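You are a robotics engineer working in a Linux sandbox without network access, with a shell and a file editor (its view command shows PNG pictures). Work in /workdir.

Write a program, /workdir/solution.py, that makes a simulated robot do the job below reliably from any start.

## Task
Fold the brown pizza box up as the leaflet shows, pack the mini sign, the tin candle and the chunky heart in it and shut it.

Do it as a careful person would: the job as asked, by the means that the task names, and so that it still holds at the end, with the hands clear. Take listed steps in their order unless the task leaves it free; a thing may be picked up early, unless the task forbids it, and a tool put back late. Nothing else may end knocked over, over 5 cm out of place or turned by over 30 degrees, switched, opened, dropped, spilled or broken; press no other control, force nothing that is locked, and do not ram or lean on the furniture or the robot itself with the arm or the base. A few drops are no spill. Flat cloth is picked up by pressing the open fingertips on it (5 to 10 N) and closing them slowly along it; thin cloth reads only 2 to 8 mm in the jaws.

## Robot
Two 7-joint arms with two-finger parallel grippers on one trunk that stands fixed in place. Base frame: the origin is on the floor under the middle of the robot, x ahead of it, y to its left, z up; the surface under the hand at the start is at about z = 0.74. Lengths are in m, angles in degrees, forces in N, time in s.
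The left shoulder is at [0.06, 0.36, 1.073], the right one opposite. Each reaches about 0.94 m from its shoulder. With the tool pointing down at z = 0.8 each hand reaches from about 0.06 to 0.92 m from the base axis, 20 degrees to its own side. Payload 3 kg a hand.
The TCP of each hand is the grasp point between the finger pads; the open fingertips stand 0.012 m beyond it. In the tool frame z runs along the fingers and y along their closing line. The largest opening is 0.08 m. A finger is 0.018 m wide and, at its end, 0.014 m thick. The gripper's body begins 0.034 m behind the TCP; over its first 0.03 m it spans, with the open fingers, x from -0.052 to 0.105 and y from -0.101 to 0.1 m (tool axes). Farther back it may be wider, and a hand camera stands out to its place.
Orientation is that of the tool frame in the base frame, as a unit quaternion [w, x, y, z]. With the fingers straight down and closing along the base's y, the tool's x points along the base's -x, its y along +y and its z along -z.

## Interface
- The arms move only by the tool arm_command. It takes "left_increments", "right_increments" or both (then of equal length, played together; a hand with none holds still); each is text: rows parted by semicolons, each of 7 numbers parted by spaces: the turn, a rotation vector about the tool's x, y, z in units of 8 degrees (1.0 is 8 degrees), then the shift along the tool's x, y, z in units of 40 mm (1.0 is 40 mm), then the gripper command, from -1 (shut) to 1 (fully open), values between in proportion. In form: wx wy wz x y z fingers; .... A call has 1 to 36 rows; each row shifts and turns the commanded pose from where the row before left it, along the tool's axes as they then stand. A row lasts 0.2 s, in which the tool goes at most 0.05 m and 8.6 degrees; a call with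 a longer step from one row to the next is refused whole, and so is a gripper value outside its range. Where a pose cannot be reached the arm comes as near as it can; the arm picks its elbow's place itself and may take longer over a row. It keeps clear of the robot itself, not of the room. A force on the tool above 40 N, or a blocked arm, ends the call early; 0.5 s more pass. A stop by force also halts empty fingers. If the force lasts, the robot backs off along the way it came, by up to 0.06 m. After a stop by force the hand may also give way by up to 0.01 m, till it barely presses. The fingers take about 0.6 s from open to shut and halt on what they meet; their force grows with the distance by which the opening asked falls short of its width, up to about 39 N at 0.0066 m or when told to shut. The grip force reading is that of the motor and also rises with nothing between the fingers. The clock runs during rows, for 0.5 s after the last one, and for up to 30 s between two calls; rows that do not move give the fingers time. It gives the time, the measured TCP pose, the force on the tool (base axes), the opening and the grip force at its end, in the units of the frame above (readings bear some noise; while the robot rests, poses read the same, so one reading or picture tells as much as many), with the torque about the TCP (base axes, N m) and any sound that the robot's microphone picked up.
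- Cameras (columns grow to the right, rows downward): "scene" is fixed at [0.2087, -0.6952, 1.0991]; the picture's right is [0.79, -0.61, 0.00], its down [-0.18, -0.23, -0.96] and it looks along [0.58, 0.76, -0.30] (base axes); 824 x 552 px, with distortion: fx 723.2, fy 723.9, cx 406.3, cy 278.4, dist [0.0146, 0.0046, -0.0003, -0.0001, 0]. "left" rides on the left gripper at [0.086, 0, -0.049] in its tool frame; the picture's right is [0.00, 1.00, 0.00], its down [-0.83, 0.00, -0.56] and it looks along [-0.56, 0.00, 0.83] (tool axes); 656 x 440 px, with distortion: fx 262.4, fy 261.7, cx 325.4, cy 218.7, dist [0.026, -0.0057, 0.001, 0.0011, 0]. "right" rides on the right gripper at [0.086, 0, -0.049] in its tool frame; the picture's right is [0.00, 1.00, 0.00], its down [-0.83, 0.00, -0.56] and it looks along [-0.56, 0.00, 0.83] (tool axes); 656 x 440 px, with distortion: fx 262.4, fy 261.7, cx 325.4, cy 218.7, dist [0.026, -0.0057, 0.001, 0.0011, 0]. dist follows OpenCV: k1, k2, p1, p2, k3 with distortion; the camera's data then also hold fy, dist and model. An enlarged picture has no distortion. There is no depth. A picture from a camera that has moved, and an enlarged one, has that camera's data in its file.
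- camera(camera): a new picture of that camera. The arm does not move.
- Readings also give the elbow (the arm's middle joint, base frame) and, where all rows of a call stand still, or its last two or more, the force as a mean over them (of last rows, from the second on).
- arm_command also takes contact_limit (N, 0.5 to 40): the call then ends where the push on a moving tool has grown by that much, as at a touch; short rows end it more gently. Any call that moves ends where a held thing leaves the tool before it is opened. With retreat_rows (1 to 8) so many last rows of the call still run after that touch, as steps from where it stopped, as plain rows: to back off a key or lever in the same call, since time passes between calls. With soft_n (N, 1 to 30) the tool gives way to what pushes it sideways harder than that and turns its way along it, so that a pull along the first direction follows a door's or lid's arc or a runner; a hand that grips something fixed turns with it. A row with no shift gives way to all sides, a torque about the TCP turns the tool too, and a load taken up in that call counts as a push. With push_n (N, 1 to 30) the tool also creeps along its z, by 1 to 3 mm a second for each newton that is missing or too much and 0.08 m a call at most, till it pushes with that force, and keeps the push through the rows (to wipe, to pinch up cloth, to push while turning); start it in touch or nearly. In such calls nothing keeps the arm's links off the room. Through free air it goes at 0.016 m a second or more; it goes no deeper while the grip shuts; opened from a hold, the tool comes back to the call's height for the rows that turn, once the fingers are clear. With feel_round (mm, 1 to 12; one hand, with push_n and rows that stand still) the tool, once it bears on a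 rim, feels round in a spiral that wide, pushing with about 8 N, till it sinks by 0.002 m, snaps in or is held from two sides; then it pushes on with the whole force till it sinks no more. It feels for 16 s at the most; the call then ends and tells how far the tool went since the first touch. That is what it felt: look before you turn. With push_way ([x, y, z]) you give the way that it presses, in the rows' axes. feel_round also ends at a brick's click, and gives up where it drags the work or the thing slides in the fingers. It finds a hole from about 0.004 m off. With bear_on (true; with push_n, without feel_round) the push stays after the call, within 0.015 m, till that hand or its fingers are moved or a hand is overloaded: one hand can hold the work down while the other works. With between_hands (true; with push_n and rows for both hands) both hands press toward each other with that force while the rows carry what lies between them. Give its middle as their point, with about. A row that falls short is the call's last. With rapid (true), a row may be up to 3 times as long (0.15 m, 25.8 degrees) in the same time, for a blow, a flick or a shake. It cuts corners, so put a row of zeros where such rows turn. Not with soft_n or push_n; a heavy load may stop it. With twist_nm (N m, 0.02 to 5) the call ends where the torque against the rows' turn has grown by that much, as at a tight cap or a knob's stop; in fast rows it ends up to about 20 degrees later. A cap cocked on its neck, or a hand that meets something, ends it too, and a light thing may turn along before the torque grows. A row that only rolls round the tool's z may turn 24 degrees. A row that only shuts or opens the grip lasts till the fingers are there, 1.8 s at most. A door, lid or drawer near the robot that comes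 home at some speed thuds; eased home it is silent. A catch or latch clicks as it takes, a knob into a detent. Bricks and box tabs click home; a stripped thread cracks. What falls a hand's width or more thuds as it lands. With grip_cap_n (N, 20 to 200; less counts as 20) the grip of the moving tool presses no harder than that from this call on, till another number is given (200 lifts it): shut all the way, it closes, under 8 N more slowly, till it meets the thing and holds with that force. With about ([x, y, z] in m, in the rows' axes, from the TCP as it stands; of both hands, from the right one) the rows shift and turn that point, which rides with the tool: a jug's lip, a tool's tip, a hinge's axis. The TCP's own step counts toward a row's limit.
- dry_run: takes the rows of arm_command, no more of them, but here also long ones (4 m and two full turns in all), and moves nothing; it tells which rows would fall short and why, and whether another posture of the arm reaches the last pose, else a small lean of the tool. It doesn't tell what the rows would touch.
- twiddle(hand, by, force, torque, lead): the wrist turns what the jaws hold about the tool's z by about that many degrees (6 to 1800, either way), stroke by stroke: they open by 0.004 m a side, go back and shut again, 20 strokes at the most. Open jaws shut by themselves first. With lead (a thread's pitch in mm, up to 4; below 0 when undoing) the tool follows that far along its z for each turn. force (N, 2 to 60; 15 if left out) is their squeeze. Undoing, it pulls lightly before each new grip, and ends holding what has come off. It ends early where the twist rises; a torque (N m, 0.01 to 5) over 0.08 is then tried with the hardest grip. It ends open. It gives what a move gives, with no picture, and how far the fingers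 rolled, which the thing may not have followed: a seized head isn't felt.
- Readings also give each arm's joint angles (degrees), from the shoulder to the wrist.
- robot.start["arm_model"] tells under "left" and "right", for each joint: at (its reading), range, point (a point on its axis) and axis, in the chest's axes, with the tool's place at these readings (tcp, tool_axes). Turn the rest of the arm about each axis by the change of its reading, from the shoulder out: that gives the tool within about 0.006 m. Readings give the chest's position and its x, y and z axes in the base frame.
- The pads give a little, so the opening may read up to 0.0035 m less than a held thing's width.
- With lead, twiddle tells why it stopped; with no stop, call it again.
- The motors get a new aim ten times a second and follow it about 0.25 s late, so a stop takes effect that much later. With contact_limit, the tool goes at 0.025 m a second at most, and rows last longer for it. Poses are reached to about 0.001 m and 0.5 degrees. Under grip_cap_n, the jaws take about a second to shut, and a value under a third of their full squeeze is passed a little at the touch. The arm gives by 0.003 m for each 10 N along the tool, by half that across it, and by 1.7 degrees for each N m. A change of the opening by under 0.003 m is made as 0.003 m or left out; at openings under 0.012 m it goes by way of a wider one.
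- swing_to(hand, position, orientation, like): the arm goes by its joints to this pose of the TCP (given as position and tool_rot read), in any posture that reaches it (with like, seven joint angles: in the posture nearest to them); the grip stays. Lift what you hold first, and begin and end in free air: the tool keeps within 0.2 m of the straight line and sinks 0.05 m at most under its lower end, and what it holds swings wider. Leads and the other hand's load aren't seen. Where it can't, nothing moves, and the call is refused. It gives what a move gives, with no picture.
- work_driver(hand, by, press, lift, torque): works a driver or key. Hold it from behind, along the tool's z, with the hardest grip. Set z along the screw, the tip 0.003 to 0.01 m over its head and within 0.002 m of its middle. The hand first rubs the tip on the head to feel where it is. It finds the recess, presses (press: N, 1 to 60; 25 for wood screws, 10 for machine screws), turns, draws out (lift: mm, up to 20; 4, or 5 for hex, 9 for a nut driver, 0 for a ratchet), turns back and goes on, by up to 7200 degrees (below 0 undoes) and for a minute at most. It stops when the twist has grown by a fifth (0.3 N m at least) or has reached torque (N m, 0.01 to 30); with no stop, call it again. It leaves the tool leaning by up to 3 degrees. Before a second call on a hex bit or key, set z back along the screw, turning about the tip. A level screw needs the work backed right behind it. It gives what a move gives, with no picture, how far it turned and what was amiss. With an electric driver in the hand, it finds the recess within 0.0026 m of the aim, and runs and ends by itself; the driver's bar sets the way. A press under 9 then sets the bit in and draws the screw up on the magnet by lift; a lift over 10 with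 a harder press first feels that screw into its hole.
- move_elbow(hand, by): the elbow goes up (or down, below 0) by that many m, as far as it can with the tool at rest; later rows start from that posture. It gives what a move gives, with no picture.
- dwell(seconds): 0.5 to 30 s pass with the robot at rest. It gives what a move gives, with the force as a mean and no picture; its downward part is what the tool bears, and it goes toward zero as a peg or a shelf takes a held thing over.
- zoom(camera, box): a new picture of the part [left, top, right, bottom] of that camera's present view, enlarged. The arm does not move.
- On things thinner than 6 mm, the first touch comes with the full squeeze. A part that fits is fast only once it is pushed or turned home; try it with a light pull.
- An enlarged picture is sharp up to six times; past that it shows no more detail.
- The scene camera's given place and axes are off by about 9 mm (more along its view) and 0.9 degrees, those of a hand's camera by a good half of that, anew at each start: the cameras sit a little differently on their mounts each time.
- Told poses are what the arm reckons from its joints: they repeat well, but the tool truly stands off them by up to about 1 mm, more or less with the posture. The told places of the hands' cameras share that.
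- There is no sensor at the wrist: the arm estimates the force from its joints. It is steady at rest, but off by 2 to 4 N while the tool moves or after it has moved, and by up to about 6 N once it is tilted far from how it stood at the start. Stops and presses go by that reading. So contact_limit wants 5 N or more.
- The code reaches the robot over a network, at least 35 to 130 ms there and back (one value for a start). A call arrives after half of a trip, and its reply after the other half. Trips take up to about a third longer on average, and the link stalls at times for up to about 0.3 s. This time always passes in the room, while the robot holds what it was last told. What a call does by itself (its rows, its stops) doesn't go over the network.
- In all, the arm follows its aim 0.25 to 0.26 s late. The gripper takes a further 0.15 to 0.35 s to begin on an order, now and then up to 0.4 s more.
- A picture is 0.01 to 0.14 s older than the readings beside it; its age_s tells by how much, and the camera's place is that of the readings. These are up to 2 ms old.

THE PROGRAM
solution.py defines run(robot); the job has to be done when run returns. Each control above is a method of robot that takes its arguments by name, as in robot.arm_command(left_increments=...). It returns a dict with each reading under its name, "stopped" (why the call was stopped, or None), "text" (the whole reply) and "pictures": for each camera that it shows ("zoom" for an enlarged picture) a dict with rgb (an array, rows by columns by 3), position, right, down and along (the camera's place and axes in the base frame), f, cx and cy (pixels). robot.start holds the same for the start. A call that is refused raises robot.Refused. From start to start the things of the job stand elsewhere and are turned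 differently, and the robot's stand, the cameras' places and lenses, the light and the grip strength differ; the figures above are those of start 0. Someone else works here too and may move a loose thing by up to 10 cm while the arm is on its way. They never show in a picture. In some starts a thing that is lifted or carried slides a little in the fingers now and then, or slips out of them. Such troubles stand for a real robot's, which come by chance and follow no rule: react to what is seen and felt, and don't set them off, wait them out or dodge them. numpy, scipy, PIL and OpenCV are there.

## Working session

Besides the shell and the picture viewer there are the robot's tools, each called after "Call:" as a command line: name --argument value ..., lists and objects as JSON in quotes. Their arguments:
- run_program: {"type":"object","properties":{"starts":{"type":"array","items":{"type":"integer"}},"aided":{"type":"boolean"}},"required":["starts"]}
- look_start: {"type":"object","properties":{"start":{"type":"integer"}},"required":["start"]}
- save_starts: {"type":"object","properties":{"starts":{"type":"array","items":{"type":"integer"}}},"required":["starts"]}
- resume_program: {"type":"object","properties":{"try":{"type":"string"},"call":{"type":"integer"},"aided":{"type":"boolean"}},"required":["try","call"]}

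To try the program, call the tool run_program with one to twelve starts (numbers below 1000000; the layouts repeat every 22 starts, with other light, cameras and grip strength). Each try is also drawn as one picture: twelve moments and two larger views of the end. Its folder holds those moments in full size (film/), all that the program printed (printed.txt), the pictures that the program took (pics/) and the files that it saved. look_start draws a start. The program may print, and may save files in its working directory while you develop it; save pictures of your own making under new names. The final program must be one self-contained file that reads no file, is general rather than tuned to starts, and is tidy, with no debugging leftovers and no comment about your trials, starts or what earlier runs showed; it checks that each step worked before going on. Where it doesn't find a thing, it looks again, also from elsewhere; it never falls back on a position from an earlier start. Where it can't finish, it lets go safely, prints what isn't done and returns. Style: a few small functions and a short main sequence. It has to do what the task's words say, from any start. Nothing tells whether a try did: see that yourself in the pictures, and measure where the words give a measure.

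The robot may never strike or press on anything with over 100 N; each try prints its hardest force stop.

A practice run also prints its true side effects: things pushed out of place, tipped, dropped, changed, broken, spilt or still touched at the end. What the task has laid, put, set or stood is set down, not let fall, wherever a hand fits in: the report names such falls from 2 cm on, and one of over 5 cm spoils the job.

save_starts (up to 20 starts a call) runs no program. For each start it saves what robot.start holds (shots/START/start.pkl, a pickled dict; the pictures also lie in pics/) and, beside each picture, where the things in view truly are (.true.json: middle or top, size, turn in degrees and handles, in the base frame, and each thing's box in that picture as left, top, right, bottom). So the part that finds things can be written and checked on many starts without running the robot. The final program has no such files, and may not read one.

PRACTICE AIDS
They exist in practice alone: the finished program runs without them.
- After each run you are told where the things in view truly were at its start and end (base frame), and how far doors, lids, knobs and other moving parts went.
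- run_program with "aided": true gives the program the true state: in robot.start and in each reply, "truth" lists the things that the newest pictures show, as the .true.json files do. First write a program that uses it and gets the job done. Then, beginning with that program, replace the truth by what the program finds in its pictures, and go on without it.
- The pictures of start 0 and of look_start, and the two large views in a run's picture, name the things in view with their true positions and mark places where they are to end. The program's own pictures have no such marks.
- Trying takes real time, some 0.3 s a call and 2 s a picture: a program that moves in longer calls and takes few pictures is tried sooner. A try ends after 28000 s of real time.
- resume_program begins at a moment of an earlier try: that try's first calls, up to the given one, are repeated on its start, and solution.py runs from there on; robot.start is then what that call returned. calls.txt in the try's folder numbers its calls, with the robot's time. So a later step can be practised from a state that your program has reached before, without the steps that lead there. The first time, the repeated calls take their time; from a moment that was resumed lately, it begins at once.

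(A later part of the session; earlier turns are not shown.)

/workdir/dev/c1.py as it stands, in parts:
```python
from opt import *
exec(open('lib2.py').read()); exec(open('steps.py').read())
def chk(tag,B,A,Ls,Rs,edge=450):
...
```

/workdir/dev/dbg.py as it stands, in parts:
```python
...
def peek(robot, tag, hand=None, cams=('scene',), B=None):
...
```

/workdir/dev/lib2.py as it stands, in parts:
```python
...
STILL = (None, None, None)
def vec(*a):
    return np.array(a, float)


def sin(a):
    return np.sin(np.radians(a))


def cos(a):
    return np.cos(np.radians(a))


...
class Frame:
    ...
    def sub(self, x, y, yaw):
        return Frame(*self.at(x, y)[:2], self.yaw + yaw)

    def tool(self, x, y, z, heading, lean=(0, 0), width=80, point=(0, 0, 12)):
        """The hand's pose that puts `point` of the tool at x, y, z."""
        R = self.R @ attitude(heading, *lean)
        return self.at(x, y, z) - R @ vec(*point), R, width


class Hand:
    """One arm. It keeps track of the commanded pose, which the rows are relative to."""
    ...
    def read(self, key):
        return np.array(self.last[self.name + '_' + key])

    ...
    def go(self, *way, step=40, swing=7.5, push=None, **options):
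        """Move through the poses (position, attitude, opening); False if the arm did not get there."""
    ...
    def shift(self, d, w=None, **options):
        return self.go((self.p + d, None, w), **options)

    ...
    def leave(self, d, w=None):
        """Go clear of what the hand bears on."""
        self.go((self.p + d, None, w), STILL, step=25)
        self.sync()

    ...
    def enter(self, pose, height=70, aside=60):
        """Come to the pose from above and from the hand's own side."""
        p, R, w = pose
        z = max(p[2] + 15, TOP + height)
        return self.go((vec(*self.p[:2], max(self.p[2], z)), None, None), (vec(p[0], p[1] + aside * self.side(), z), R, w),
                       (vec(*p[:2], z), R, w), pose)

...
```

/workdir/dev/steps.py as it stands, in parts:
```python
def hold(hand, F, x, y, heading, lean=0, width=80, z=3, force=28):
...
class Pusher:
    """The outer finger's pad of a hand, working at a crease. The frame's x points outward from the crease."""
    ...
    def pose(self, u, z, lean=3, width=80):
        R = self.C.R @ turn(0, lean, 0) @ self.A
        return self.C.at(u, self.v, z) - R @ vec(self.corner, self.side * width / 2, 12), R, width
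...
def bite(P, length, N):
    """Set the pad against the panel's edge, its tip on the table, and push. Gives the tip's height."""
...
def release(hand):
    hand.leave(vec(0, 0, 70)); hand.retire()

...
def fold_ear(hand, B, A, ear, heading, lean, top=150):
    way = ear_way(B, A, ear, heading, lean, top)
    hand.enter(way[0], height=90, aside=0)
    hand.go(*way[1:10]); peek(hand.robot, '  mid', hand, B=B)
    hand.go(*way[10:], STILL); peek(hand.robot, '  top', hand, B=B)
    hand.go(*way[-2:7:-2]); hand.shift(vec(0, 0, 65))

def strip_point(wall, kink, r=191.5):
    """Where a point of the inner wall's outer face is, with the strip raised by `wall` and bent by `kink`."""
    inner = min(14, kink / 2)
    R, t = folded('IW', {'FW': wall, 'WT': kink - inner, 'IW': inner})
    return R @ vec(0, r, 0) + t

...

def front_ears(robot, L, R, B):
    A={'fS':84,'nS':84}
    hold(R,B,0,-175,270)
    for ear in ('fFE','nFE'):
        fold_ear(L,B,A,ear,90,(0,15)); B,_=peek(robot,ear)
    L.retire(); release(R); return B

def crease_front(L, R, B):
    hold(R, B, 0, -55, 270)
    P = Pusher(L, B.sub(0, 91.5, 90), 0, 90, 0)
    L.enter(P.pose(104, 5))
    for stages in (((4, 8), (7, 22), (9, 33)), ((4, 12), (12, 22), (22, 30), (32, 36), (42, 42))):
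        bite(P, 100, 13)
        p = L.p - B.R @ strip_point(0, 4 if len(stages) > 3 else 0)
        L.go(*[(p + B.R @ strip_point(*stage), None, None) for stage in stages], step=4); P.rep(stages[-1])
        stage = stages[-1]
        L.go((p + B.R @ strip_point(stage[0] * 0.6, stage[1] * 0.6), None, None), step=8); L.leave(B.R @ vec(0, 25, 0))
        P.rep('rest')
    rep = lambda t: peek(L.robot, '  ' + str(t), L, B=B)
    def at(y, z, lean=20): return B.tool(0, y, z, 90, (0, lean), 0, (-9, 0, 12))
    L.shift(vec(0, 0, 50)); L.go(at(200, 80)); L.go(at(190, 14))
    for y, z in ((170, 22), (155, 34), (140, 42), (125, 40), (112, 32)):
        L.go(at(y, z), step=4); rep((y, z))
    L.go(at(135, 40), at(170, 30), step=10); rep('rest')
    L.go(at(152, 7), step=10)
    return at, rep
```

Call:
resume_program --try "052_start6" --call 84 --aided true

```text
start 6: the program ran to its end; ended at 194 s after 55 calls; force stops 1, the hardest at 46 N; side effects: none; picture: runs/055_start6/film.png
truly, at the start (base frame, m): brown pizza box middle [0.574, 0.095, 0.741], turned -177.0 degrees; mini sign middle [0.618, -0.327, 0.751], turned -92.0 degrees; brown pizza box inside top [0.574, 0.094, 0.743], turned -177.0 degrees; tin candle middle [0.844, -0.317, 0.756], turned -105.0 degrees; chunky heart middle [0.659, 0.348, 0.75], turned 83.0 degrees; brown pizza box front wall middle [0.567, 0.211, 0.741], turned to -0.0 degrees (shut 90.0, open 0.0); brown pizza box wall top middle [0.566, 0.238, 0.741], turned to -0.0 degrees (shut 90.0, open 0.0); brown pizza box inner wall middle [0.564, 0.265, 0.741], turned to 0.0 degrees (shut 90.0, open 0.0); brown pizza box left front ear middle [0.678, 0.219, 0.741], turned to -0.0 degrees (shut 90.0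, open 0.0); brown pizza box left side middle [0.684, 0.102, 0.741], turned to 0.0 degrees (shut 90.0, open 0.0); brown pizza box right front ear middle [0.457, 0.206, 0.741], turned to -0.0 degrees (shut 90.0, open 0.0); brown pizza box right lid wing middle [0.486, -0.139, 0.741], turned to 0.0 degrees (shut 90.0, open 0.0); brown pizza box right side middle [0.463, 0.089, 0.741], turned to -0.0 degrees (shut 90.0, open 0.0); brown pizza box lid flap middle [0.593, -0.236, 0.741], turned to 0.0 degrees (shut 90.0, open 0.0); brown pizza box lid middle [0.587, -0.131, 0.741], turned to 0.0 degrees (shut 90.0, open 0.0); brown pizza box back wall middle [0.58, -0.02, 0.741], turned to -0.0 degrees (shut 90.0, open 0.0)
truly, at the end (base frame, m): brown pizza box middle [0.554, 0.067, 0.742], turned -180.0 degrees; mini sign middle [0.619, -0.331, 0.751], turned -91.0 degrees; brown pizza box inside top [0.554, 0.065, 0.743], turned -180.0 degrees; tin candle middle [0.844, -0.317, 0.756], turned -105.0 degrees; chunky heart middle [0.659, 0.348, 0.75], turned 83.0 degrees; brown pizza box lid middle [0.556, -0.16, 0.741], turned to 0.0 degrees (shut 90.0, open 0.0); brown pizza box back wall middle [0.555, -0.049, 0.742], turned to -0.0 degrees (shut 90.0, open 0.0); brown pizza box right back ear middle [0.457, -0.049, 0.763], turned to -10.5 degrees (shut 90.0, open 0.0); brown pizza box left back ear middle [0.654, -0.047, 0.763], turned to -12.2 degrees (shut 90.0, open 0.0); brown pizza box right lid wing middle [0.456, -0.164, 0.742], turned to 0.5 degrees (shut 90.0, open 0.0); brown pizza box left lid wing middle [0.657, -0.162, 0.742], turned to 0.3 degrees (shut 90.0, open 0.0); brown pizza box lid flap middle [0.557, -0.265, 0.742], turned to 0.2 degrees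 (shut 90.0, open 0.0); brown pizza box inner wall middle [0.553, 0.227, 0.776], turned to 1.4 degrees (shut 90.0, open 0.0); brown pizza box right side middle [0.461, 0.066, 0.765], turned to 73.1 degrees (shut 90.0, open 0.0); brown pizza box left side middle [0.648, 0.067, 0.765], turned to 73.5 degrees (shut 90.0, open 0.0); brown pizza box wall top middle [0.553, 0.206, 0.759], turned to 18.5 degrees (shut 90.0, open 0.0)
truly, parts that move: brown pizza box front wall turns from 90 (shut) to 0 (open) degrees: -0 at the start, -0 to 43.5 on the way, 19.1 at the end; brown pizza box wall top turns from 90 (shut) to 0 (open) degrees: -0 at the start, -0 to 39.9 on the way, 18.5 at the end; brown pizza box inner wall turns from 90 (shut) to 0 (open) degrees: 0 at the start, -1.5 to 14.7 on the way, 1.4 at the end; brown pizza box left front ear turns from 90 (shut) to 0 (open) degrees: -0 at the start, -0 to 75 on the way, 74.4 at the end; brown pizza box left side turns from 90 (shut) to 0 (open) degrees: 0 at the start, 0 to 73.5 on the way, 73.5 at the end; brown pizza box right front ear turns from 90 (shut) to 0 (open) degrees: -0 at the start, -0 to 75.8 on the way, 75.2 at the end; brown pizza box right lid wing turns from 90 (shut) to 0 (open) degrees: 0 at the start, 0 to 0.6 on the way, 0.5 at the end; brown pizza box right side turns from 90 (shut) to 0 (open) degrees: -0 at the start, -0 to 73.2 on the way, 73.1 at the end
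begin | fFE=75 nFE=76 nBE=-11 | 551.0 100.3 0.6  
  hold [  0.  -55.2   2.9] [-2.  -2.6 27.1]
  bite [101.    1.1   1. ] [13.   1.9  7.5]
  (9, 33) pad [87.9  0.9 39.7] F [ 9.5 -1.3  0.3] | fS=74 nS=73 fBE=-13 FW=4 WT=24 IW=15 | 551.2 100.2 0.6  
  rest pad [116.8   1.5  22.9] F [-1.4  0.  -1.2] | FW=0 WT=5 IW=-2 | 551.2 100.2 0.6  
  bite [100.5  -0.9   0.9] [11.7  1.1  8. ]
  (42, 42) pad [40.6 -0.8 78.5] F [ 3.3 -0.8 -0.3] | FW=38 WT=40 IW=12 | 551.2 100.4 0.8  
  rest pad [99.5  0.1 53.5] F [-1.1 -1.4 -0.4] | FW=15 WT=18 IW=1 | 551.2 100.4 0.8  
  (170, 22) | FW=18 WT=21 IW=2 | 551.4 100.4 1.0  | tip [  0.7 178.1  19.1] F [ 1.8  1.7 -2.2] w 0.0
  (155, 34) | FW=26 WT=26 IW=4 | 551.4 100.4 1.0  | tip [  0.7 163.6  30.9] F [ 0.5  2.8 -2.1] w 0.0
  (140, 42) | FW=32 WT=33 IW=7 | 551.4 100.4 1.0  | tip [  0.8 148.7  38.9] F [ 0.9  2.1 -0.9] w 0.0
  (125, 40) | FW=44 WT=29 IW=1 | 551.4 100.2 0.8  | tip [  1.2 139.   40.4] F [-5.3 14.5  9.3] w 0.0
   STOP left stopped in row 4 (left hand): the force on the tool passed its limit at 46 N (the readings are from after the 
  (112, 32) | FW=40 WT=27 IW=5 | 553.6 93.0 0.2  | tip [  2.8 135.1  39.5] F [ 1.5  0.2 -1. ] w 0.0
  rest | FW=19 WT=18 IW=1 | 553.4 93.0 0.2  | tip [  0.3 178.9  27.5] F [ 1.4 -1.6 -1.2] w 0.0
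  12 | FW=16 WT=23 IW=4 | 554.4 72.4 0.3  | tip [  0.6 144.6   6.8] F [0.5 4.8 0.3] w 0.2
  25 | FW=23 WT=22 | 554.4 72.2 0.3  | tip [ -0.3 140.3  15.5] F [ 1.1 -0.  -1.9] w 0.0
  40 | FW=29 | 554.4 72.2 0.3  | tip [  0.1 133.   25.6] F [ 0.6  0.4 -3. ] w 0.0
  55 | FW=33 WT=25 | 554.4 71.8 0.3  | tip [  0.3 125.6  31.1] F [ 0.5  2.7 -3.2] w 0.0
  70 | FW=38 WT=28 IW=5 | 554.4 71.6 0.3  | tip [  0.5 115.9  35.9] F [-0.5  2.3 -3.2] w 0.2
  82 | FW=40 | 554.4 66.6 0.3  | tip [  0.  107.8  38.4] F [ 1.7  3.6 -2.7] w 0.0
  rest | FW=19 WT=18 IW=1 | 554.4 66.6 0.3  | tip [ -0.4 158.9  27.6] F [ 1.  -2.4 -1.8] w 0.0
  free |  | 554.4 66.6 0.4  | tip [  0.8 309.2 109.7] F [ 0.4 -1.4 -1.9] w 0.0
```

```bash
cd /workdir/dev && python3 - <<'E'
s=open('steps.py').read()
s=s[:s.index('def crease_front')]
s+='''def crease_front(L, R, B):
    hold(R, B, 0, -55, 270)
    P = Pusher(L, B.sub(0, 91.5, 90), 0, 90, 0)
    L.enter(P.pose(104, 5))
    for stages in (((4, 8), (7, 22), (9, 33)), ((4, 12), (10, 26), (16, 38), (20, 50), (22, 66))):
        bite(P, 100, 13)
        p = L.p - B.R @ strip_point(0, 4 if len(stages) > 3 else 0)
        L.go(*[(p + B.R @ strip_point(*stage), None, None) for stage in stages], step=4); P.rep(stages[-1])
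        stage = stages[-1]
        L.go((p + B.R @ strip_point(stage[0] * 0.6, stage[1] * 0.6), None, None), step=8); L.leave(B.R @ vec(0, 25, 0))
        P.rep('rest')
    rep = lambda t: peek(L.robot, '  ' + str(t), L, B=B)
    def at(y, z, lean=15): return B.tool(0, y, z, 90, (0, lean), 0, (-9, 0, 12))
    def curl(wall, kink, lap):
        return at(*(strip_point(wall, kink) - lap * vec(0, sin(15), cos(15)) if wall + kink < 75 else strip_point(wall, kink, 191.5 - lap))[1:])
    L.shift(vec(0, 0, 50)); L.go(at(200, 80)); L.go(at(192, 16))
    for stage in ((4, 30, 12), (8, 45, 12), (10, 60, 13), (10, 80, 15), (10, 100, 17), (10, 120, 18), (10, 140, 18)):
        L.go(curl(*stage), step=4); rep(stage)
    L.go(curl(10, 120, 15), curl(10, 90, 15), at(170, 30), step=10); rep('rest')
    return at, rep
'''
open('steps.py','w').write(s)
E
./mk <<'E'
def run(robot):
    L, R = Hand(robot, 'left'), Hand(robot, 'right')
    L.w = R.w = 80
    B, A = peek(robot, 'begin')
    at, rep = crease_front(L, R, B)
    robot.zoom(camera='scene', box=[380,150,680,350])
E
```

```text
(no output)
```

Call:
resume_program --try "052_start6" --call 84 --aided true

```text
start 6: the program ran to its end; ended at 179 s after 41 calls; force stops 0; side effects: shipper is still touched; picture: runs/056_start6/film.png
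truly, at the start (base frame, m): brown pizza box middle [0.574, 0.095, 0.741], turned -177.0 degrees; mini sign middle [0.618, -0.327, 0.751], turned -92.0 degrees; brown pizza box inside top [0.574, 0.094, 0.743], turned -177.0 degrees; tin candle middle [0.844, -0.317, 0.756], turned -105.0 degrees; chunky heart middle [0.659, 0.348, 0.75], turned 83.0 degrees; brown pizza box front wall middle [0.567, 0.211, 0.741], turned to -0.0 degrees (shut 90.0, open 0.0); brown pizza box wall top middle [0.566, 0.238, 0.741], turned to -0.0 degrees (shut 90.0, open 0.0); brown pizza box inner wall middle [0.564, 0.265, 0.741], turned to 0.0 degrees (shut 90.0, open 0.0); brown pizza box left front ear middle [0.678, 0.219, 0.741], turned to -0.0 degrees (shut 90.0, open 0.0); brown pizza box left side middle [0.684, 0.102, 0.741], turned to 0.0 degrees (shut 90.0, open 0.0); brown pizza box right front ear middle [0.457, 0.206, 0.741], turned to -0.0 degrees (shut 90.0, open 0.0); brown pizza box right lid wing middle [0.486, -0.139, 0.741], turned to 0.0 degrees (shut 90.0, open 0.0); brown pizza box right side middle [0.463, 0.089, 0.741], turned to -0.0 degrees (shut 90.0, open 0.0); brown pizza box lid flap middle [0.593, -0.236, 0.741], turned to 0.0 degrees (shut 90.0, open 0.0); brown pizza box lid middle [0.587, -0.131, 0.741], turned to 0.0 degrees (shut 90.0, open 0.0); brown pizza box back wall middle [0.58, -0.02, 0.741], turned to -0.0 degrees (shut 90.0, open 0.0)
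truly, at the end (base frame, m): brown pizza box middle [0.551, 0.1, 0.741], turned -179.0 degrees; mini sign middle [0.618, -0.327, 0.751], turned -92.0 degrees; brown pizza box inside top [0.551, 0.099, 0.743], turned -179.0 degrees; tin candle middle [0.844, -0.317, 0.756], turned -105.0 degrees; chunky heart middle [0.659, 0.348, 0.75], turned 83.0 degrees; brown pizza box inner wall middle [0.549, 0.249, 0.776], turned to 1.4 degrees (shut 90.0, open 0.0); brown pizza box wall top middle [0.549, 0.241, 0.75], turned to 64.4 degrees (shut 90.0, open 0.0); brown pizza box back wall middle [0.553, -0.015, 0.742], turned to 0.3 degrees (shut 90.0, open 0.0); brown pizza box front wall middle [0.55, 0.216, 0.744], turned to 6.7 degrees (shut 90.0, open 0.0); brown pizza box left side middle [0.645, 0.102, 0.765], turned to 73.9 degrees (shut 90.0, open 0.0); brown pizza box right side middle [0.458, 0.099, 0.765], turned to 73.5 degrees (shut 90.0, open 0.0); brown pizza box right front ear middle [0.484, 0.195, 0.773], turned to 75.8 degrees (shut 90.0, open 0.0); brown pizza box left front ear middle [0.616, 0.197, 0.772], turned to 75.0 degrees (shut 90.0, open 0.0); brown pizza box right back ear middle [0.455, -0.016, 0.763], turned to -10.5 degrees (shut 90.0, open 0.0); brown pizza box left back ear middle [0.652, -0.013, 0.763], turned to -13.0 degrees (shut 90.0, open 0.0); brown pizza box lid middle [0.555, -0.126, 0.742], turned to -0.3 degrees (shut 90.0, open 0.0)
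truly, parts that move: brown pizza box front wall turns from 90 (shut) to 0 (open) degrees: -0 at the start, -0 to 21.1 on the way, 6.7 at the end; brown pizza box wall top turns from 90 (shut) to 0 (open) degrees: -0 at the start, -0 to 128 on the way, 64.4 at the end; brown pizza box inner wall turns from 90 (shut) to 0 (open) degrees: 0 at the start, 0 to 14.7 on the way, 1.4 at the end; brown pizza box left front ear turns from 90 (shut) to 0 (open) degrees: -0 at the start, -0 to 89.5 on the way, 75 at the end; brown pizza box left side turns from 90 (shut) to 0 (open) degrees: 0 at the start, 0 to 73.9 on the way, 73.9 at the end; brown pizza box right front ear turns from 90 (shut) to 0 (open) degrees: -0 at the start, -0 to 89.5 on the way, 75.8 at the end; brown pizza box right lid wing turns from 90 (shut) to 0 (open) degrees: 0 at the start, 0 to 0.6 on the way, 0.6 at the end; brown pizza box right side turns from 90 (shut) to 0 (open) degrees: -0 at the start, -0 to 73.5 on the way, 73.5 at the end
begin | fFE=75 nFE=76 nBE=-11 | 551.0 100.3 0.6  
  hold [  0.  -54.7   2.9] [-3.8 -1.9 27.5]
  bite [100.8   0.7   1. ] [10.8  2.6  8.3]
  (9, 33) pad [87.8  0.7 40. ] F [ 8.3 -1.1 -0.3] | fS=74 nS=73 fBE=-13 FW=5 WT=23 IW=15 | 551.2 100.2 0.6  
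  rest pad [117.2   1.   22.3] F [-1.3  0.  -1.1] | FW=0 WT=7 IW=1 | 551.4 100.2 0.8  
  bite [99.9 -0.2  0.8] [10.7  1.1  7.9]
  (22, 66) pad [45.5 -0.4 64. ] F [ 3.4 -2.  -0.4] | FW=21 WT=58 IW=13 | 551.4 100.0 0.8  
  rest pad [99.7 -0.1 44.6] F [-2.4 -0.7 -1.5] | FW=6 WT=27 IW=1 | 551.4 100.2 0.8  
  (4, 30, 12) |  | 551.4 100.2 0.8  | tip [ -0.2 190.5  17.3] F [ 1.   0.7 -1.7] w 0.0
  (8, 45, 12) | FW=11 WT=36 IW=3 | 551.4 100.2 0.8  | tip [ -0.2 179.3  33.7] F [ 1.   1.7 -2.5] w 0.0
  (10, 60, 13) | FW=13 WT=48 IW=7 | 551.4 100.4 1.0  | tip [  0.3 165.5  43. ] F [ 0.4  2.4 -1.1] w 0.0
  (10, 80, 15) | FW=16 WT=57 IW=9 | 551.4 100.4 1.0  | tip [  0.4 153.1  44.8] F [0.6 3.9 0.3] w 0.0
  (10, 100, 17) | WT=79 | 551.4 100.4 1.0  | tip [  0.1 141.3  42.2] F [-0.7  4.  -0.9] w 0.0
  (10, 120, 18) | FW=14 WT=105 | 551.4 100.4 1.0  | tip [  0.1 131.1  36. ] F [1.1 3.7 0.6] w 0.0
  (10, 140, 18) | fFE=90 nFE=90 FW=13 WT=128 | 551.4 100.4 1.0  | tip [  0.2 122.7  27.5] F [0.5 4.6 1.3] w 0.0
  rest | fFE=75 nFE=76 FW=7 WT=64 IW=1 | 551.4 100.4 1.0  | tip [ -0.6 179.7  27.6] F [ 0.9 -0.2 -1. ] w 0.0
```

```bash
cd /workdir/dev && python3 - <<'E'
s=open('steps.py').read()
s=s[:s.index('def crease_front')]
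s+='''def crease_front(L, R, B):
    hold(R, B, 0, -62, 270)
    P = Pusher(L, B.sub(0, 91.5, 90), 0, 90, 0)
    L.enter(P.pose(104, 5))
    for stages in (((4, 8), (7, 22), (9, 33)), ((4, 12), (10, 26), (16, 38), (22, 50), (28, 58))):
        bite(P, 100, 13)
        p = L.p - B.R @ strip_point(0, 4 if len(stages) > 3 else 0)
        L.go(*[(p + B.R @ strip_point(*stage), None, None) for stage in stages], step=4); P.rep(stages[-1])
        stage = stages[-1]
        L.go((p + B.R @ strip_point(stage[0] * 0.6, stage[1] * 0.6), None, None), step=8); L.leave(B.R @ vec(0, 25, 0))
        P.rep('rest')

def roll_front(L, R, B, w=34, lean=18):
    rep = lambda t: peek(L.robot, '  ' + str(t), L, B=B)
    def at(y, z): return B.tool(0, y, z, 180, (0, lean), w, (0, -w / 2 - 14, 10))
    def curl(wall, kink, lap=15):
        return at(*(strip_point(wall, kink) - lap * vec(0, sin(lean), cos(lean)) if wall + kink < 90 - lean else strip_point(wall, kink, 191.5 - lap))[1:])
    L.shift(vec(0, 0, 40)); L.go(at(195, 70)); L.go(at(190, 27))
    for stage in ((10, 32), (18, 45), (30, 58), (45, 65), (62, 68), (78, 72), (80, 95)):
        L.go(curl(*stage), step=4); rep(stage)
    def pad(y, z, lean, w): return B.tool(0, y, z, 180, (0, lean), w, (0, w / 2, 12))
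    for y, z in ((97, 34), (94, 26), (93, 16)):
        if not L.go(pad(y, z, lean, w), step=3): return rep('stop')
        rep((y, z))
    release(R); rep('free')
    L.robot.camera(camera='left')
    L.go(pad(93, 16, 0, w), swing=3); rep('upright')
    for width in (26, 19, 13, 0):
        L.go(pad(93, 16, 0, max(width, 9))[:2] + (width,), STILL, STILL, STILL); print(L.last['text'][-200:] if 'click' in L.last['text'] else ''); rep('shut %d' % width)
    L.go((None, None, 30), STILL, STILL); L.shift(vec(0, 0, 60)); rep('end')
'''
open('steps.py','w').write(s)
E
./mk <<'E'
def run(robot):
    L, R = Hand(robot, 'left'), Hand(robot, 'right')
    L.w = R.w = 80
    B, A = peek(robot, 'begin')
    crease_front(L, R, B)
    roll_front(L, R, B)
E
```

```text
(no output)
```

Call:
resume_program --try "052_start6" --call 84 --aided true

```text
start 6: the program ran to its end; ended at 180 s after 42 calls; force stops 1, the hardest at 46 N; side effects: shipper is still touched; shipper inner is still touched; picture: runs/057_start6/film.png
truly, at the start (base frame, m): brown pizza box middle [0.574, 0.095, 0.741], turned -177.0 degrees; mini sign middle [0.618, -0.327, 0.751], turned -92.0 degrees; brown pizza box inside top [0.574, 0.094, 0.743], turned -177.0 degrees; tin candle middle [0.844, -0.317, 0.756], turned -105.0 degrees; chunky heart middle [0.659, 0.348, 0.75], turned 83.0 degrees; brown pizza box front wall middle [0.567, 0.211, 0.741], turned to -0.0 degrees (shut 90.0, open 0.0); brown pizza box wall top middle [0.566, 0.238, 0.741], turned to -0.0 degrees (shut 90.0, open 0.0); brown pizza box inner wall middle [0.564, 0.265, 0.741], turned to 0.0 degrees (shut 90.0, open 0.0); brown pizza box left front ear middle [0.678, 0.219, 0.741],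 turned to -0.0 degrees (shut 90.0, open 0.0); brown pizza box left side middle [0.684, 0.102, 0.741], turned to 0.0 degrees (shut 90.0, open 0.0); brown pizza box right front ear middle [0.457, 0.206, 0.741], turned to -0.0 degrees (shut 90.0, open 0.0); brown pizza box right lid wing middle [0.486, -0.139, 0.741], turned to 0.0 degrees (shut 90.0, open 0.0); brown pizza box right side middle [0.463, 0.089, 0.741], turned to -0.0 degrees (shut 90.0, open 0.0); brown pizza box lid flap middle [0.593, -0.236, 0.741], turned to 0.0 degrees (shut 90.0, open 0.0); brown pizza box lid middle [0.587, -0.131, 0.741], turned to 0.0 degrees (shut 90.0, open 0.0); brown pizza box back wall middle [0.58, -0.02, 0.741], turned to -0.0 degrees (shut 90.0, open 0.0)
truly, at the end (base frame, m): brown pizza box middle [0.553, 0.099, 0.741], turned -179.0 degrees; mini sign middle [0.618, -0.327, 0.751], turned -92.0 degrees; brown pizza box inside top [0.553, 0.098, 0.743], turned -179.0 degrees; tin candle middle [0.844, -0.317, 0.756], turned -105.0 degrees; chunky heart middle [0.659, 0.348, 0.75], turned 83.0 degrees; brown pizza box wall top middle [0.552, 0.186, 0.79], turned to 72.2 degrees (shut 90.0, open 0.0); brown pizza box inner wall middle [0.552, 0.159, 0.795], turned to 7.0 degrees (shut 90.0, open 0.0); brown pizza box front wall middle [0.552, 0.19, 0.766], turned to 92.5 degrees (shut 90.0, open 0.0); brown pizza box back wall middle [0.554, -0.016, 0.741], turned to 0.1 degrees (shut 90.0, open 0.0); brown pizza box right front ear middle [0.488, 0.174, 0.768], turned to 116.5 degrees (shut 90.0, open 0.0); brown pizza box left front ear middle [0.615, 0.175, 0.768], turned to 117.5 degrees (shut 90.0, open 0.0); brown pizza box left side middle [0.642, 0.101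, 0.765], turned to 83.1 degrees (shut 90.0, open 0.0); brown pizza box right side middle [0.463, 0.098, 0.765], turned to 83.3 degrees (shut 90.0, open 0.0); brown pizza box right back ear middle [0.46, -0.016, 0.765], turned to -10.5 degrees (shut 90.0, open 0.0); brown pizza box left back ear middle [0.649, -0.014, 0.765], turned to -13.0 degrees (shut 90.0, open 0.0); brown pizza box lid middle [0.555, -0.127, 0.742], turned to -0.1 degrees (shut 90.0, open 0.0)
truly, parts that move: brown pizza box front wall turns from 90 (shut) to 0 (open) degrees: -0 at the start, -0 to 92.8 on the way, 92.5 at the end; brown pizza box wall top turns from 90 (shut) to 0 (open) degrees: -0 at the start, -0 to 74.3 on the way, 72.2 at the end; brown pizza box inner wall turns from 90 (shut) to 0 (open) degrees: 0 at the start, 0 to 14.7 on the way, 7 at the end; brown pizza box left front ear turns from 90 (shut) to 0 (open) degrees: -0 at the start, -0 to 124.8 on the way, 117.5 at the end; brown pizza box left side turns from 90 (shut) to 0 (open) degrees: 0 at the start, 0 to 84.1 on the way, 83.1 at the end; brown pizza box right front ear turns from 90 (shut) to 0 (open) degrees: -0 at the start, -0 to 125.2 on the way, 116.5 at the end; brown pizza box right lid wing turns from 90 (shut) to 0 (open) degrees: 0 at the start, 0 to 0.6 on the way, 0.6 at the end; brown pizza box right side turns from 90 (shut) to 0 (open) degrees: -0 at the start, -0 to 84.1 on the way, 83.3 at the end
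begin | fFE=75 nFE=76 nBE=-11 | 551.0 100.3 0.6  
  hold [  0.  -61.3   2.9] [-4.1 -1.9 27.4]
  bite [100.8   0.2   1. ] [11.   1.2  8.5]
  (9, 33) pad [87.6  0.2 39.6] F [ 9.2 -0.1 -0.3] | fS=74 nS=73 fBE=-13 FW=4 WT=24 IW=15 | 551.4 100.2 0.8  
  rest pad [117.    0.6  21.6] F [-1.1 -0.1  0. ] | FW=1 WT=8 IW=1 | 551.4 100.2 0.8  
  bite [99.9 -0.3  1. ] [10.1  3.  10.2]
  (28, 58) pad [46.1  0.1 68. ] F [ 4.2 -0.4 -0.4] | FW=27 WT=50 IW=12 | 551.4 100.2 0.8  
  rest pad [100.3   0.6  46. ] F [-1.7 -1.  -1.3] | FW=9 WT=23 IW=1 | 551.4 100.2 0.8  
  (10, 32) | FW=3 WT=33 IW=4 | 551.4 100.2 0.8  | tip [  0.8 206.1  17.7] F [0.2 5.8 0.5] w 33.7
  (18, 45) | FW=15 WT=40 IW=7 | 551.4 100.2 0.8  | tip [  0.8 189.1  35.9] F [ 1.5  2.9 -1.2] w 33.8
  (30, 58) | FW=29 WT=49 IW=9 | 551.4 100.2 0.8  | tip [  0.1 167.6  51.5] F [ 0.4  4.2 -1.2] w 33.8
  (45, 65) | FW=44 WT=55 | 551.4 100.2 0.8  | tip [  0.4 146.2  60.7] F [1.2 3.9 0. ] w 33.8
  (62, 68) | fS=72 nS=72 fFE=79 nFE=79 FW=63 WT=58 | 551.4 100.2 0.8  | tip [  0.5 121.9  64.4] F [0.4 2.5 0.8] w 34.0
  (78, 72) | fFE=97 nFE=97 FW=79 WT=60 | 551.4 100.4 1.0  | tip [  0.5 100.2  60.2] F [1.  1.6 2.2] w 34.0
  (80, 95) | fS=79 nS=78 fFE=112 nFE=112 FW=85 WT=72 | 551.6 100.4 1.0  | tip [ 0.7 91.3 51.4] F [-1.3 -0.2 15.6] w 34.9
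  (97, 34) | fS=84 nS=84 fFE=125 nFE=125 FW=93 WT=74 | 551.6 100.4 1.0  | tip [ 0.9 83.4 48. ] F [-5.7  8.4 18.9] w 34.0
   STOP left stopped in row 3 (left hand): the force on the tool passed its limit at 46 N (the readings are from after the 
  stop | fS=83 fFE=117 nFE=116 WT=72 IW=7 | 552.8 99.2 0.6  | tip [ 2.4 82.6 49.6] F [0.9 1.4 5.1] w 34.4
```

```bash
cd /workdir && cut -c1-200 runs/051_start6/printed.txt | tail -22; ls runs/057_start6/film runs/057_start6/pics | tr '\n' ' '
```

```text
  roll 60 | nFE=138 nBE=-32 FW=100 WT=34 IW=13 | 552.3 99.7 0.3  | tip [ 1.5 90.  70. ] F [ 1.6 -0.9  4.1] w 38.5
  roll 90 | nFE=138 nBE=-32 FW=100 WT=56 IW=13 | 552.3 99.7 0.3  | tip [ 1.7 83.  56.6] F [-5.3  3.1 15.8] w 38.3
   STOP left stopped in row 3 (left hand): the force on the tool passed its limit at 41 N (the readings are from after the 
  down 44 | nFE=140 nBE=-32 FW=100 WT=60 IW=10 | 553.0 98.0 0.0  | tip [ 2.7 80.  56.9] F [-0.4  0.9  3.8] w 38.5
   STOP left stopped in row 6 (left hand): the force on the tool passed its limit at 44 N (the readings are from after the 
  down 30 | nS=76 nFE=138 nBE=-32 FW=98 WT=62 IW=10 | 554.1 96.0 0.0  | tip [ 4.6 77.4 56.8] F [ 2.6 -0.5  3.2] w 38.5
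   STOP left stopped in row 6 (left hand): the force on the tool passed its limit at 50 N (the readings are from after the 
  down 14 | nS=77 nFE=134 nBE=-32 FW=97 WT=64 IW=9 | 555.6 95.2 -0.2  | tip [ 4.7 76.7 54.5] F [-1.2  0.8  0.6] w 38.2
  free | fS=4 nS=78 nFE=135 FW=97 WT=65 IW=10 | 555.7 94.9 -0.1  | tip [ 4.7 76.7 54.5] F [-1.2  0.8  0.6] w 38.2
   STOP left stopped in row 2 (left hand): the force on the tool passed its limit at 49 N (the readings are from after the 
  shut 28 | fS=4 nS=81 nFE=127 FW=93 WT=71 IW=10 | 557.3 87.1 0.1  | tip [ 8.  70.7 54.6] F [ 1.4 -1.6  2.4] w 38.5

   STOP left stopped in row 3 (left hand): the force on the tool passed its limit at 42 N (the readings are from after the 
  shut 18 | fS=4 nS=87 nFE=106 FW=88 WT=83 IW=5 | 557.7 97.1 -0.1  | tip [ 8.5 75.1 53.4] F [-1.  -0.9  5.4] w 18.2

   STOP left stopped in row 3 (left hand): the force on the tool passed its limit at 44 N (the readings are from after the 
  shut 12 | fS=4 nS=88 nFE=94 FW=87 WT=85 IW=5 | 558.5 96.9 -0.1  | tip [ 8.9 77.1 53. ] F [-0.7  0.   4.8] w 16.9

   STOP left stopped in row 2 (left hand): the force on the tool passed its limit at 40 N (the readings are from after the 
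  shut 0 | fS=4 nS=88 fFE=1 nFE=92 FW=91 WT=80 IW=4 | 559.6 92.6 -0.3  | tip [ 9.9 78.7 52.9] F [0.5 0.3 3. ] w 4.0

end | fS=4 nS=82 fFE=1 nFE=83 FW=56 WT=45 IW=2 | 558.8 69.4 0.2  
runs/057_start6/film: 00_125s.png 01_137s.png 02_145s.png 03_147s.png 04_157s.png 05_160s.png 06_167s.png 07_169s.png 08_173s.png 09_177s.png 10_179s.png 11_180s.png  runs/057_start6/pics: 108_scene.json 108_scene.png 119_scene.json 119_scene.png 122_scene.json 122_scene.png 128_scene.json 128_scene.png 131_scene.json 131_scene.png 136_scene.json 136_scene.png 138_scene.json 138_scene.png 140_scene.json 140_scene.png 142_scene.json 142_scene.png 144_scene.json 144_scene.png 146_scene.json 146_scene.png 148_scene.json 148_scene.png 150_scene.json 150_scene.png 152_scene.json 152_scene.png 
```

```bash
cd /workdir && cut -c1-110 runs/052_start6/calls.txt | sed -n '52,68p'; cut -c1-160 runs/052_start6/printed.txt | tail -14
```

```text
52 80.9 s arm_command
53 83.3 s arm_command
54 83.5 s camera
55 87.1 s arm_command
56 87.2 s camera
57 89.6 s arm_command
58 90.8 s arm_command
59 92.4 s arm_command
60 93.8 s arm_command
61 95.4 s arm_command
62 95.5 s camera
63 97.9 s arm_command
64 99.3 s arm_command
65 100.8 s arm_command
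66 103.0 s arm_command
67 106.1 s arm_command
68 106.2 s camera
  down 44 | nS=73 fFE=75 nFE=76 fBE=-13 nBE=-10 FW=1 | 551.1 100.5 0.7  | tip [-0.5 83.8 44.3] F [ 1.  -0.4  0.3] w 38.2
  down 36 | nS=73 fFE=75 nFE=76 fBE=-13 nBE=-10 FW=1 | 551.1 100.5 0.7  | tip [-0.5 86.4 36.1] F [ 0.3 -1.1  0.3] w 38.2
  down 26 | nS=73 fFE=75 nFE=76 fBE=-13 nBE=-10 FW=1 | 551.1 100.5 0.7  | tip [-0.6 76.4 25.4] F [ 0.8 -0.5 -1.1] w 38.2
  down 14 | nS=73 fFE=75 nFE=76 fBE=-13 nBE=-10 FW=1 | 551.1 100.5 0.7  | tip [-0.6 76.6 13.8] F [ 0.4 -0.  -1. ] w 38.2
  free | fS=74 nS=73 fFE=75 nFE=76 FW=1 | 551.2 100.4 0.8  | tip [-0.6 76.6 13.8] F [ 0.4 -0.  -1. ] w 38.2
  shut 28 | fS=74 nS=73 fFE=75 nFE=76 FW=1 | 551.4 100.4 0.9  | tip [-0.9 81.5 14.7] F [ 1.5 -1.2 -2.6] w 28.1

  shut 18 | fS=74 nS=73 fFE=75 nFE=76 FW=1 | 551.4 100.4 0.9  | tip [-0.4 86.2 14.4] F [ 1.5 -2.2 -1.2] w 18.2

  shut 12 | fS=74 nS=73 fFE=75 nFE=76 FW=1 | 551.4 100.4 0.9  | tip [-1.2 88.3 14.7] F [ 1.7 -2.7 -1.7] w 12.1

  shut 0 | fS=74 nS=73 fFE=75 nFE=76 FW=1 | 551.4 100.4 0.9  | tip [-1.2 88.3 14.7] F [ 1.7 -2.8 -1.7] w 0.0

end | fS=74 nS=73 fFE=75 nFE=76 FW=1 | 551.4 100.4 0.9  
```

```bash
cd /workdir && cut -c1-160 runs/052_start6/printed.txt | head -16; awk '{print $1":"$4}' runs/052_start6/calls.txt | sed -n '40,86p' | sed 's/arm_command/a/' | tr '\n' ' '
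```

```text
start |  | 553.4 99.2 -1.5  
  hold [-30.  -29.8   5.9] [-2.8  0.2 28.2]
  bite [48.1 70.9  0.9] [14.5 -1.   4.4]
  lifted pad [42.2 74.2 16.2] F [15.5  4.3 -4.4] | fS=19 | 551.4 100.6 -0.3  
  bite [45.1 71.   1. ] [12.4 -1.7  7.3]
  45 pad [31.7 73.4 29.8] F [13.3  1.8  0.7] | fS=41 | 550.4 101.6 0.3  
  top pad [-34.2  70.1  22.5] F [ 8.9 -2.4 20.2] | fS=147 fFE=-26 fBE=-26 | 550.4 101.6 0.3  
far side | fS=76 fFE=-13 fBE=-13 | 549.6 101.1 0.4  
  hold [20.1 54.9  3.4] [-0.2  3.6 27.5]
  45 pad [30.5 80.5 24.2] F [ 5.5 -1.3 -3.6] | fS=76 nS=44 fFE=-13 fBE=-13 | 550.8 100.6 0.5  
  top pad [-34.8  79.5  24.6] F [ 7.6  2.1 15.4] | fS=76 nS=146 fFE=-13 fBE=-13 nBE=-25 | 551.2 100.4 0.8  
near side | fS=76 fFE=-13 fBE=-13 nBE=-11 | 550.9 100.5 0.7  
  hold [  -0.1 -175.1    2.9] [-3.8 -0.7 26.6]
  mid | fS=86 fFE=69 fBE=-13 nBE=-11 | 551.1 100.5 0.7  | tip [ 53.3 116.8  24.9] F [ 2.1  0.9 -0.4] w 0.0
  top | fS=75 fFE=146 fBE=-13 nBE=-11 | 551.1 100.5 0.7  | tip [51.7 59.1 25.1] F [-0.1  0.4  0.5] w 0.0
fFE | fS=74 fFE=75 fBE=-13 nBE=-11 | 551.1 100.5 0.7  
40:a 41:camera 42:a 43:a 44:a 45:a 46:a 47:camera 48:a 49:a 50:a 51:a 52:a 53:a 54:camera 55:a 56:camera 57:a 58:a 59:a 60:a 61:a 62:camera 63:a 64:a 65:a 66:a 67:a 68:camera 69:a 70:camera 71:a 72:a 73:camera 74:a 75:a 76:camera 77:a 78:camera 79:a 80:a 81:camera 82:a 83:a 84:a 85:a 86:a 
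```

```bash
cd /workdir/dev && python3 - <<'E'
s=open('steps.py').read()
s=s.replace("def front_ears(robot, L, R, B):","def front_ears(robot, L, R, B, top=150):").replace("fold_ear(L,B,A,ear,90,(0,15))","fold_ear(L,B,A,ear,90,(0,15),top)")
s=s[:s.index('def roll_front')] + '''def roll_front(L, R, B, w=28, lean=18):
    rep = lambda t: peek(L.robot, '  ' + str(t), L, B=B)
    def at(y, z): return B.tool(0, y, z, 180, (0, lean), w, (0, -w / 2 - 14, 10))
    def curl(wall, kink, lap=13):
        return at(*(strip_point(wall, kink) - lap * vec(0, sin(lean), cos(lean)) if wall + kink < 90 - lean else strip_point(wall, kink, 191.5 - lap))[1:])
    L.shift(vec(0, 0, 40)); L.go(at(195, 70)); L.go(at(190, 27))
    L.go(*[curl(*stage) for stage in ((10, 32), (18, 45), (30, 58))], step=4); rep(30)
    for stage in ((45, 65), (62, 70), (76, 78), (80, 85)):
        L.go(curl(*stage), step=4); rep(stage)
    def pad(y, z, lean, w): return B.tool(0, y, z, 180, (0, lean), w, (0, w / 2, 12))
    for y, z in ((99, 45), (96, 41), (94, 36), (93, 28), (93, 16)):
        if not L.go(pad(y, z, lean, w), step=3): return rep('stop')
        rep((y, z))
    release(R); rep('free')
    L.robot.camera(camera='left')
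    L.go(pad(93, 16, 0, w), swing=3); rep('upright')
    for width in (20, 13, 0):
        L.go(pad(93, 16, 0, max(width, 9))[:2] + (width,), STILL, STILL, STILL); print(L.last['text'][-200:] if 'click' in L.last['text'] else ''); rep('shut %d' % width)
    L.go((None, None, 30), STILL, STILL); L.shift(vec(0, 0, 60)); rep('end')
''' + (s[s.index('def front_ears'):s.index('def crease_front')] if s.index('def front_ears')>s.index('def roll_front') else '')
open('steps.py','w').write(s)
E
grep -n "^def " steps.py
```

```text
1:def hold(hand, F, x, y, heading, lean=0, width=80, z=3, force=28):
10:def on_face(r, angle):
27:def bite(P, length, N):
37:def lift_edge(P, length, N=15, rise=20):
47:def fold_up(hand, crease, v, heading, lean, length, top, over=False, lean_top=22, width_top=45, N=15):
69:def release(hand):
72:def sides(robot, L, R, B):
82:def together(L, R, ways, step=40, swing=7.5, **options):
93:def drag(L, R, B, T, force=6, step=5):
104:def ear_way(B, A, ear, heading, lean, top=150, reach=44, z=25):
118:def fold_ear(hand, B, A, ear, heading, lean, top=150):
125:def strip_point(wall, kink, r=191.5):
131:def raise_front(L, R, B):
144:def roll_front(L, R, B, w=28, lean=18):
163:def front_ears(robot, L, R, B, top=150):
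```

```bash
cd /workdir/dev && python3 - <<'E'
s=open('steps.py').read()
new='''def crease_front(L, R, B):
    hold(R, B, 0, -62, 270)
    P = Pusher(L, B.sub(0, 91.5, 90), 0, 90, 0)
    L.enter(P.pose(104, 5))
    for stages in (((4, 8), (7, 22), (9, 33)), ((4, 12), (10, 26), (16, 38), (22, 50), (28, 58))):
        bite(P, 100, 13)
        p = L.p - B.R @ strip_point(0, 4 if len(stages) > 3 else 0)
        L.go(*[(p + B.R @ strip_point(*stage), None, None) for stage in stages], step=4)
        stage = stages[-1]
        L.go((p + B.R @ strip_point(stage[0] * 0.6, stage[1] * 0.6), None, None), step=8); L.leave(B.R @ vec(0, 25, 0))
    P.rep('rest')

'''
s=s[:s.index('def raise_front')]+new+s[s.index('def roll_front'):]
open('steps.py','w').write(s)
E
./mk <<'E'
def run(robot):
    L, R = Hand(robot, 'left'), Hand(robot, 'right')
    L.w = R.w = 80
    B, A = peek(robot, 'begin')
    B = front_ears(robot, L, R, B, 110)
    crease_front(L, R, B)
    roll_front(L, R, B)
E
```

```text
(no output)
```

Call:
resume_program --try "052_start6" --call 62 --aided true

```text
start 6: the program ran to its end; ended at 183 s after 61 calls; force stops 1, the hardest at 45 N; side effects: shipper is still touched; shipper inner is still touched; picture: runs/058_start6/film.png
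truly, at the start (base frame, m): brown pizza box middle [0.574, 0.095, 0.741], turned -177.0 degrees; mini sign middle [0.618, -0.327, 0.751], turned -92.0 degrees; brown pizza box inside top [0.574, 0.094, 0.743], turned -177.0 degrees; tin candle middle [0.844, -0.317, 0.756], turned -105.0 degrees; chunky heart middle [0.659, 0.348, 0.75], turned 83.0 degrees; brown pizza box front wall middle [0.567, 0.211, 0.741], turned to -0.0 degrees (shut 90.0, open 0.0); brown pizza box wall top middle [0.566, 0.238, 0.741], turned to -0.0 degrees (shut 90.0, open 0.0); brown pizza box inner wall middle [0.564, 0.265, 0.741], turned to 0.0 degrees (shut 90.0, open 0.0); brown pizza box left front ear middle [0.678, 0.219, 0.741], turned to -0.0 degrees (shut 90.0, open 0.0); brown pizza box left side middle [0.684, 0.102, 0.741], turned to 0.0 degrees (shut 90.0, open 0.0); brown pizza box right front ear middle [0.457, 0.206, 0.741], turned to -0.0 degrees (shut 90.0, open 0.0); brown pizza box right lid wing middle [0.486, -0.139, 0.741], turned to 0.0 degrees (shut 90.0, open 0.0); brown pizza box right side middle [0.463, 0.089, 0.741], turned to -0.0 degrees (shut 90.0, open 0.0); brown pizza box lid flap middle [0.593, -0.236, 0.741], turned to 0.0 degrees (shut 90.0, open 0.0); brown pizza box lid middle [0.587, -0.131, 0.741], turned to 0.0 degrees (shut 90.0, open 0.0); brown pizza box back wall middle [0.58, -0.02, 0.741], turned to -0.0 degrees (shut 90.0, open 0.0)
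truly, at the end (base frame, m): brown pizza box middle [0.553, 0.1, 0.741], turned -179.0 degrees; mini sign middle [0.618, -0.327, 0.751], turned -92.0 degrees; brown pizza box inside top [0.553, 0.098, 0.743], turned -179.0 degrees; tin candle middle [0.844, -0.317, 0.756], turned -105.0 degrees; brown pizza box wall top middle [0.552, 0.186, 0.79], turned to 70.7 degrees (shut 90.0, open 0.0); brown pizza box inner wall middle [0.552, 0.159, 0.795], turned to 6.9 degrees (shut 90.0, open 0.0); brown pizza box front wall middle [0.552, 0.19, 0.766], turned to 92.9 degrees (shut 90.0, open 0.0); brown pizza box back wall middle [0.554, -0.016, 0.742], turned to 0.1 degrees (shut 90.0, open 0.0); brown pizza box left front ear middle [0.617, 0.174, 0.769], turned to 119.3 degrees (shut 90.0, open 0.0); brown pizza box right front ear middle [0.486, 0.171, 0.769], turned to 123.4 degrees (shut 90.0, open 0.0); brown pizza box left side middle [0.643, 0.101, 0.765], turned to 82.0 degrees (shut 90.0, open 0.0); brown pizza box left back ear middle [0.65, -0.014, 0.764], turned to -12.9 degrees (shut 90.0, open 0.0); brown pizza box right side middle [0.463, 0.099, 0.765], turned to 80.6 degrees (shut 90.0, open 0.0); brown pizza box right back ear middle [0.459, -0.016, 0.764], turned to -10.5 degrees (shut 90.0, open 0.0); brown pizza box lid middle [0.555, -0.126, 0.742], turned to -0.1 degrees (shut 90.0, open 0.0); brown pizza box left lid wing middle [0.656, -0.128, 0.742], turned to 0.3 degrees (shut 90.0, open 0.0)
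truly, parts that move: brown pizza box front wall turns from 90 (shut) to 0 (open) degrees: -0 at the start, -0 to 93.7 on the way, 92.9 at the end; brown pizza box wall top turns from 90 (shut) to 0 (open) degrees: -0 at the start, -0 to 72.1 on the way, 70.7 at the end; brown pizza box inner wall turns from 90 (shut) to 0 (open) degrees: 0 at the start, 0 to 14.6 on the way, 6.9 at the end; brown pizza box left front ear turns from 90 (shut) to 0 (open) degrees: -0 at the start, -26 to 127.9 on the way, 119.3 at the end; brown pizza box left side turns from 90 (shut) to 0 (open) degrees: 0 at the start, 0 to 146.7 on the way, 82 at the end; brown pizza box right front ear turns from 90 (shut) to 0 (open) degrees: -0 at the start, -25.2 to 133 on the way, 123.4 at the end; brown pizza box right lid wing turns from 90 (shut) to 0 (open) degrees: 0 at the start, 0 to 0.6 on the way, 0.6 at the end; brown pizza box right side turns from 90 (shut) to 0 (open) degrees: -0 at the start, -0 to 146.3 on the way, 80.6 at the end
begin | fS=76 fFE=-13 fBE=-13 nBE=-11 | 550.9 100.5 0.7  
  hold [  -0.  -175.1    2.9] [-2.7 -1.6 27.1]
  mid | fS=88 fFE=48 | 550.9 100.5 0.7  | tip [ 67.4 128.8  25.1] F [ 3.9  0.5 -1.1] w 0.0
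  top | fS=84 fFE=110 | 550.9 100.5 0.7  | tip [43.8 86.2 25.4] F [ 1.3  1.3 -0.5] w 0.0
fFE | fS=76 fFE=56 | 551.1 100.5 0.7  
  mid | nS=88 nFE=50 | 551.1 100.3 0.7  | tip [-65.  127.8  24.9] F [-1.7  0.8 -2.2] w 0.0
  top | nS=83 nFE=110 | 551.1 100.3 0.7  | tip [-41.8  85.7  25. ] F [ 0.6  1.6 -1.3] w 0.0
nFE | nS=75 nFE=56 | 551.1 100.3 0.7  
  hold [  1.  -61.9   2.8] [-1.9 -1.9 27.6]
  bite [100.9  -0.7   0.9] [11.8  1.1  8.9]
  bite [100.9  -0.2   0.8] [10.5  3.1 10. ]
  rest pad [102.6   0.6  46.2] F [-1.2 -1.4 -0.2] | fS=74 FW=8 WT=22 IW=1 | 551.2 100.2 0.6  
  30 | fS=73 nS=73 FW=28 WT=50 IW=10 | 551.4 100.4 1.0  | tip [ -0.  164.9  53.3] F [ 0.6  5.  -1.6] w 27.7
  (45, 65) | fS=70 nS=66 fFE=67 nFE=63 FW=43 WT=58 | 551.4 100.4 1.0  | tip [  0.  142.7  62.3] F [-0.4  4.6  0.2] w 27.7
  (62, 70) | fFE=77 nFE=79 FW=60 WT=63 | 551.4 100.4 1.0  | tip [  0.1 118.   64.5] F [0.1 3.4 0. ] w 27.9
  (76, 78) | fS=71 nS=68 fFE=99 nFE=102 FW=77 WT=66 | 551.4 100.4 1.0  | tip [ 0.2 96.5 59.3] F [-1.3  2.3  5.9] w 28.3
  (80, 85) | fS=74 nS=72 fFE=109 nFE=112 FW=83 WT=67 | 551.4 100.4 1.0  | tip [ 0.4 89.5 55.4] F [-1.2 -0.3  9.9] w 28.6
  (99, 45) | fS=76 nS=74 fFE=115 nFE=119 FW=87 | 551.4 100.4 1.0  | tip [ 0.4 85.8 53.7] F [-2.6 -0.1 12.9] w 28.8
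  (96, 41) | fS=80 nS=78 fFE=123 nFE=127 FW=91 WT=70 | 551.4 100.4 1.0  | tip [ 0.6 81.2 51.4] F [-4.5 -2.5 18.2] w 29.3
  (94, 36) | fS=82 nS=81 fFE=128 nFE=133 FW=94 WT=72 IW=8 | 551.4 100.4 1.0  | tip [ 0.3 79.3 49.2] F [-5.5 -2.8 25.7] w 29.7
   STOP left stopped in row 3 (left hand): the force on the tool passed its limit at 45 N (the readings are from after the 
  stop | fFE=119 nFE=123 FW=93 WT=71 IW=7 | 552.8 100.0 0.6  | tip [ 2.2 78.7 51.1] F [ 1.1 -0.5  5.8] w 28.6
```

```bash
cd /workdir && grep -l -E "[fn][FB]E=-[5-9][0-9]" runs/*/printed.txt; for f in $(grep -l -E "[fn][FB]E=-[5-9][0-9]" runs/*/printed.txt); do cut -c1-170 $f | tail -14; done
```

```text
runs/051_start6/printed.txt
  free | fS=4 nS=78 nFE=135 FW=97 WT=65 IW=10 | 555.7 94.9 -0.1  | tip [ 4.7 76.7 54.5] F [-1.2  0.8  0.6] w 38.2
   STOP left stopped in row 2 (left hand): the force on the tool passed its limit at 49 N (the readings are from after the 
  shut 28 | fS=4 nS=81 nFE=127 FW=93 WT=71 IW=10 | 557.3 87.1 0.1  | tip [ 8.  70.7 54.6] F [ 1.4 -1.6  2.4] w 38.5

   STOP left stopped in row 3 (left hand): the force on the tool passed its limit at 42 N (the readings are from after the 
  shut 18 | fS=4 nS=87 nFE=106 FW=88 WT=83 IW=5 | 557.7 97.1 -0.1  | tip [ 8.5 75.1 53.4] F [-1.  -0.9  5.4] w 18.2

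   STOP left stopped in row 3 (left hand): the force on the tool passed its limit at 44 N (the readings are from after the 
  shut 12 | fS=4 nS=88 nFE=94 FW=87 WT=85 IW=5 | 558.5 96.9 -0.1  | tip [ 8.9 77.1 53. ] F [-0.7  0.   4.8] w 16.9

   STOP left stopped in row 2 (left hand): the force on the tool passed its limit at 40 N (the readings are from after the 
  shut 0 | fS=4 nS=88 fFE=1 nFE=92 FW=91 WT=80 IW=4 | 559.6 92.6 -0.3  | tip [ 9.9 78.7 52.9] F [0.5 0.3 3. ] w 4.0

end | fS=4 nS=82 fFE=1 nFE=83 FW=56 WT=45 IW=2 | 558.8 69.4 0.2  
```

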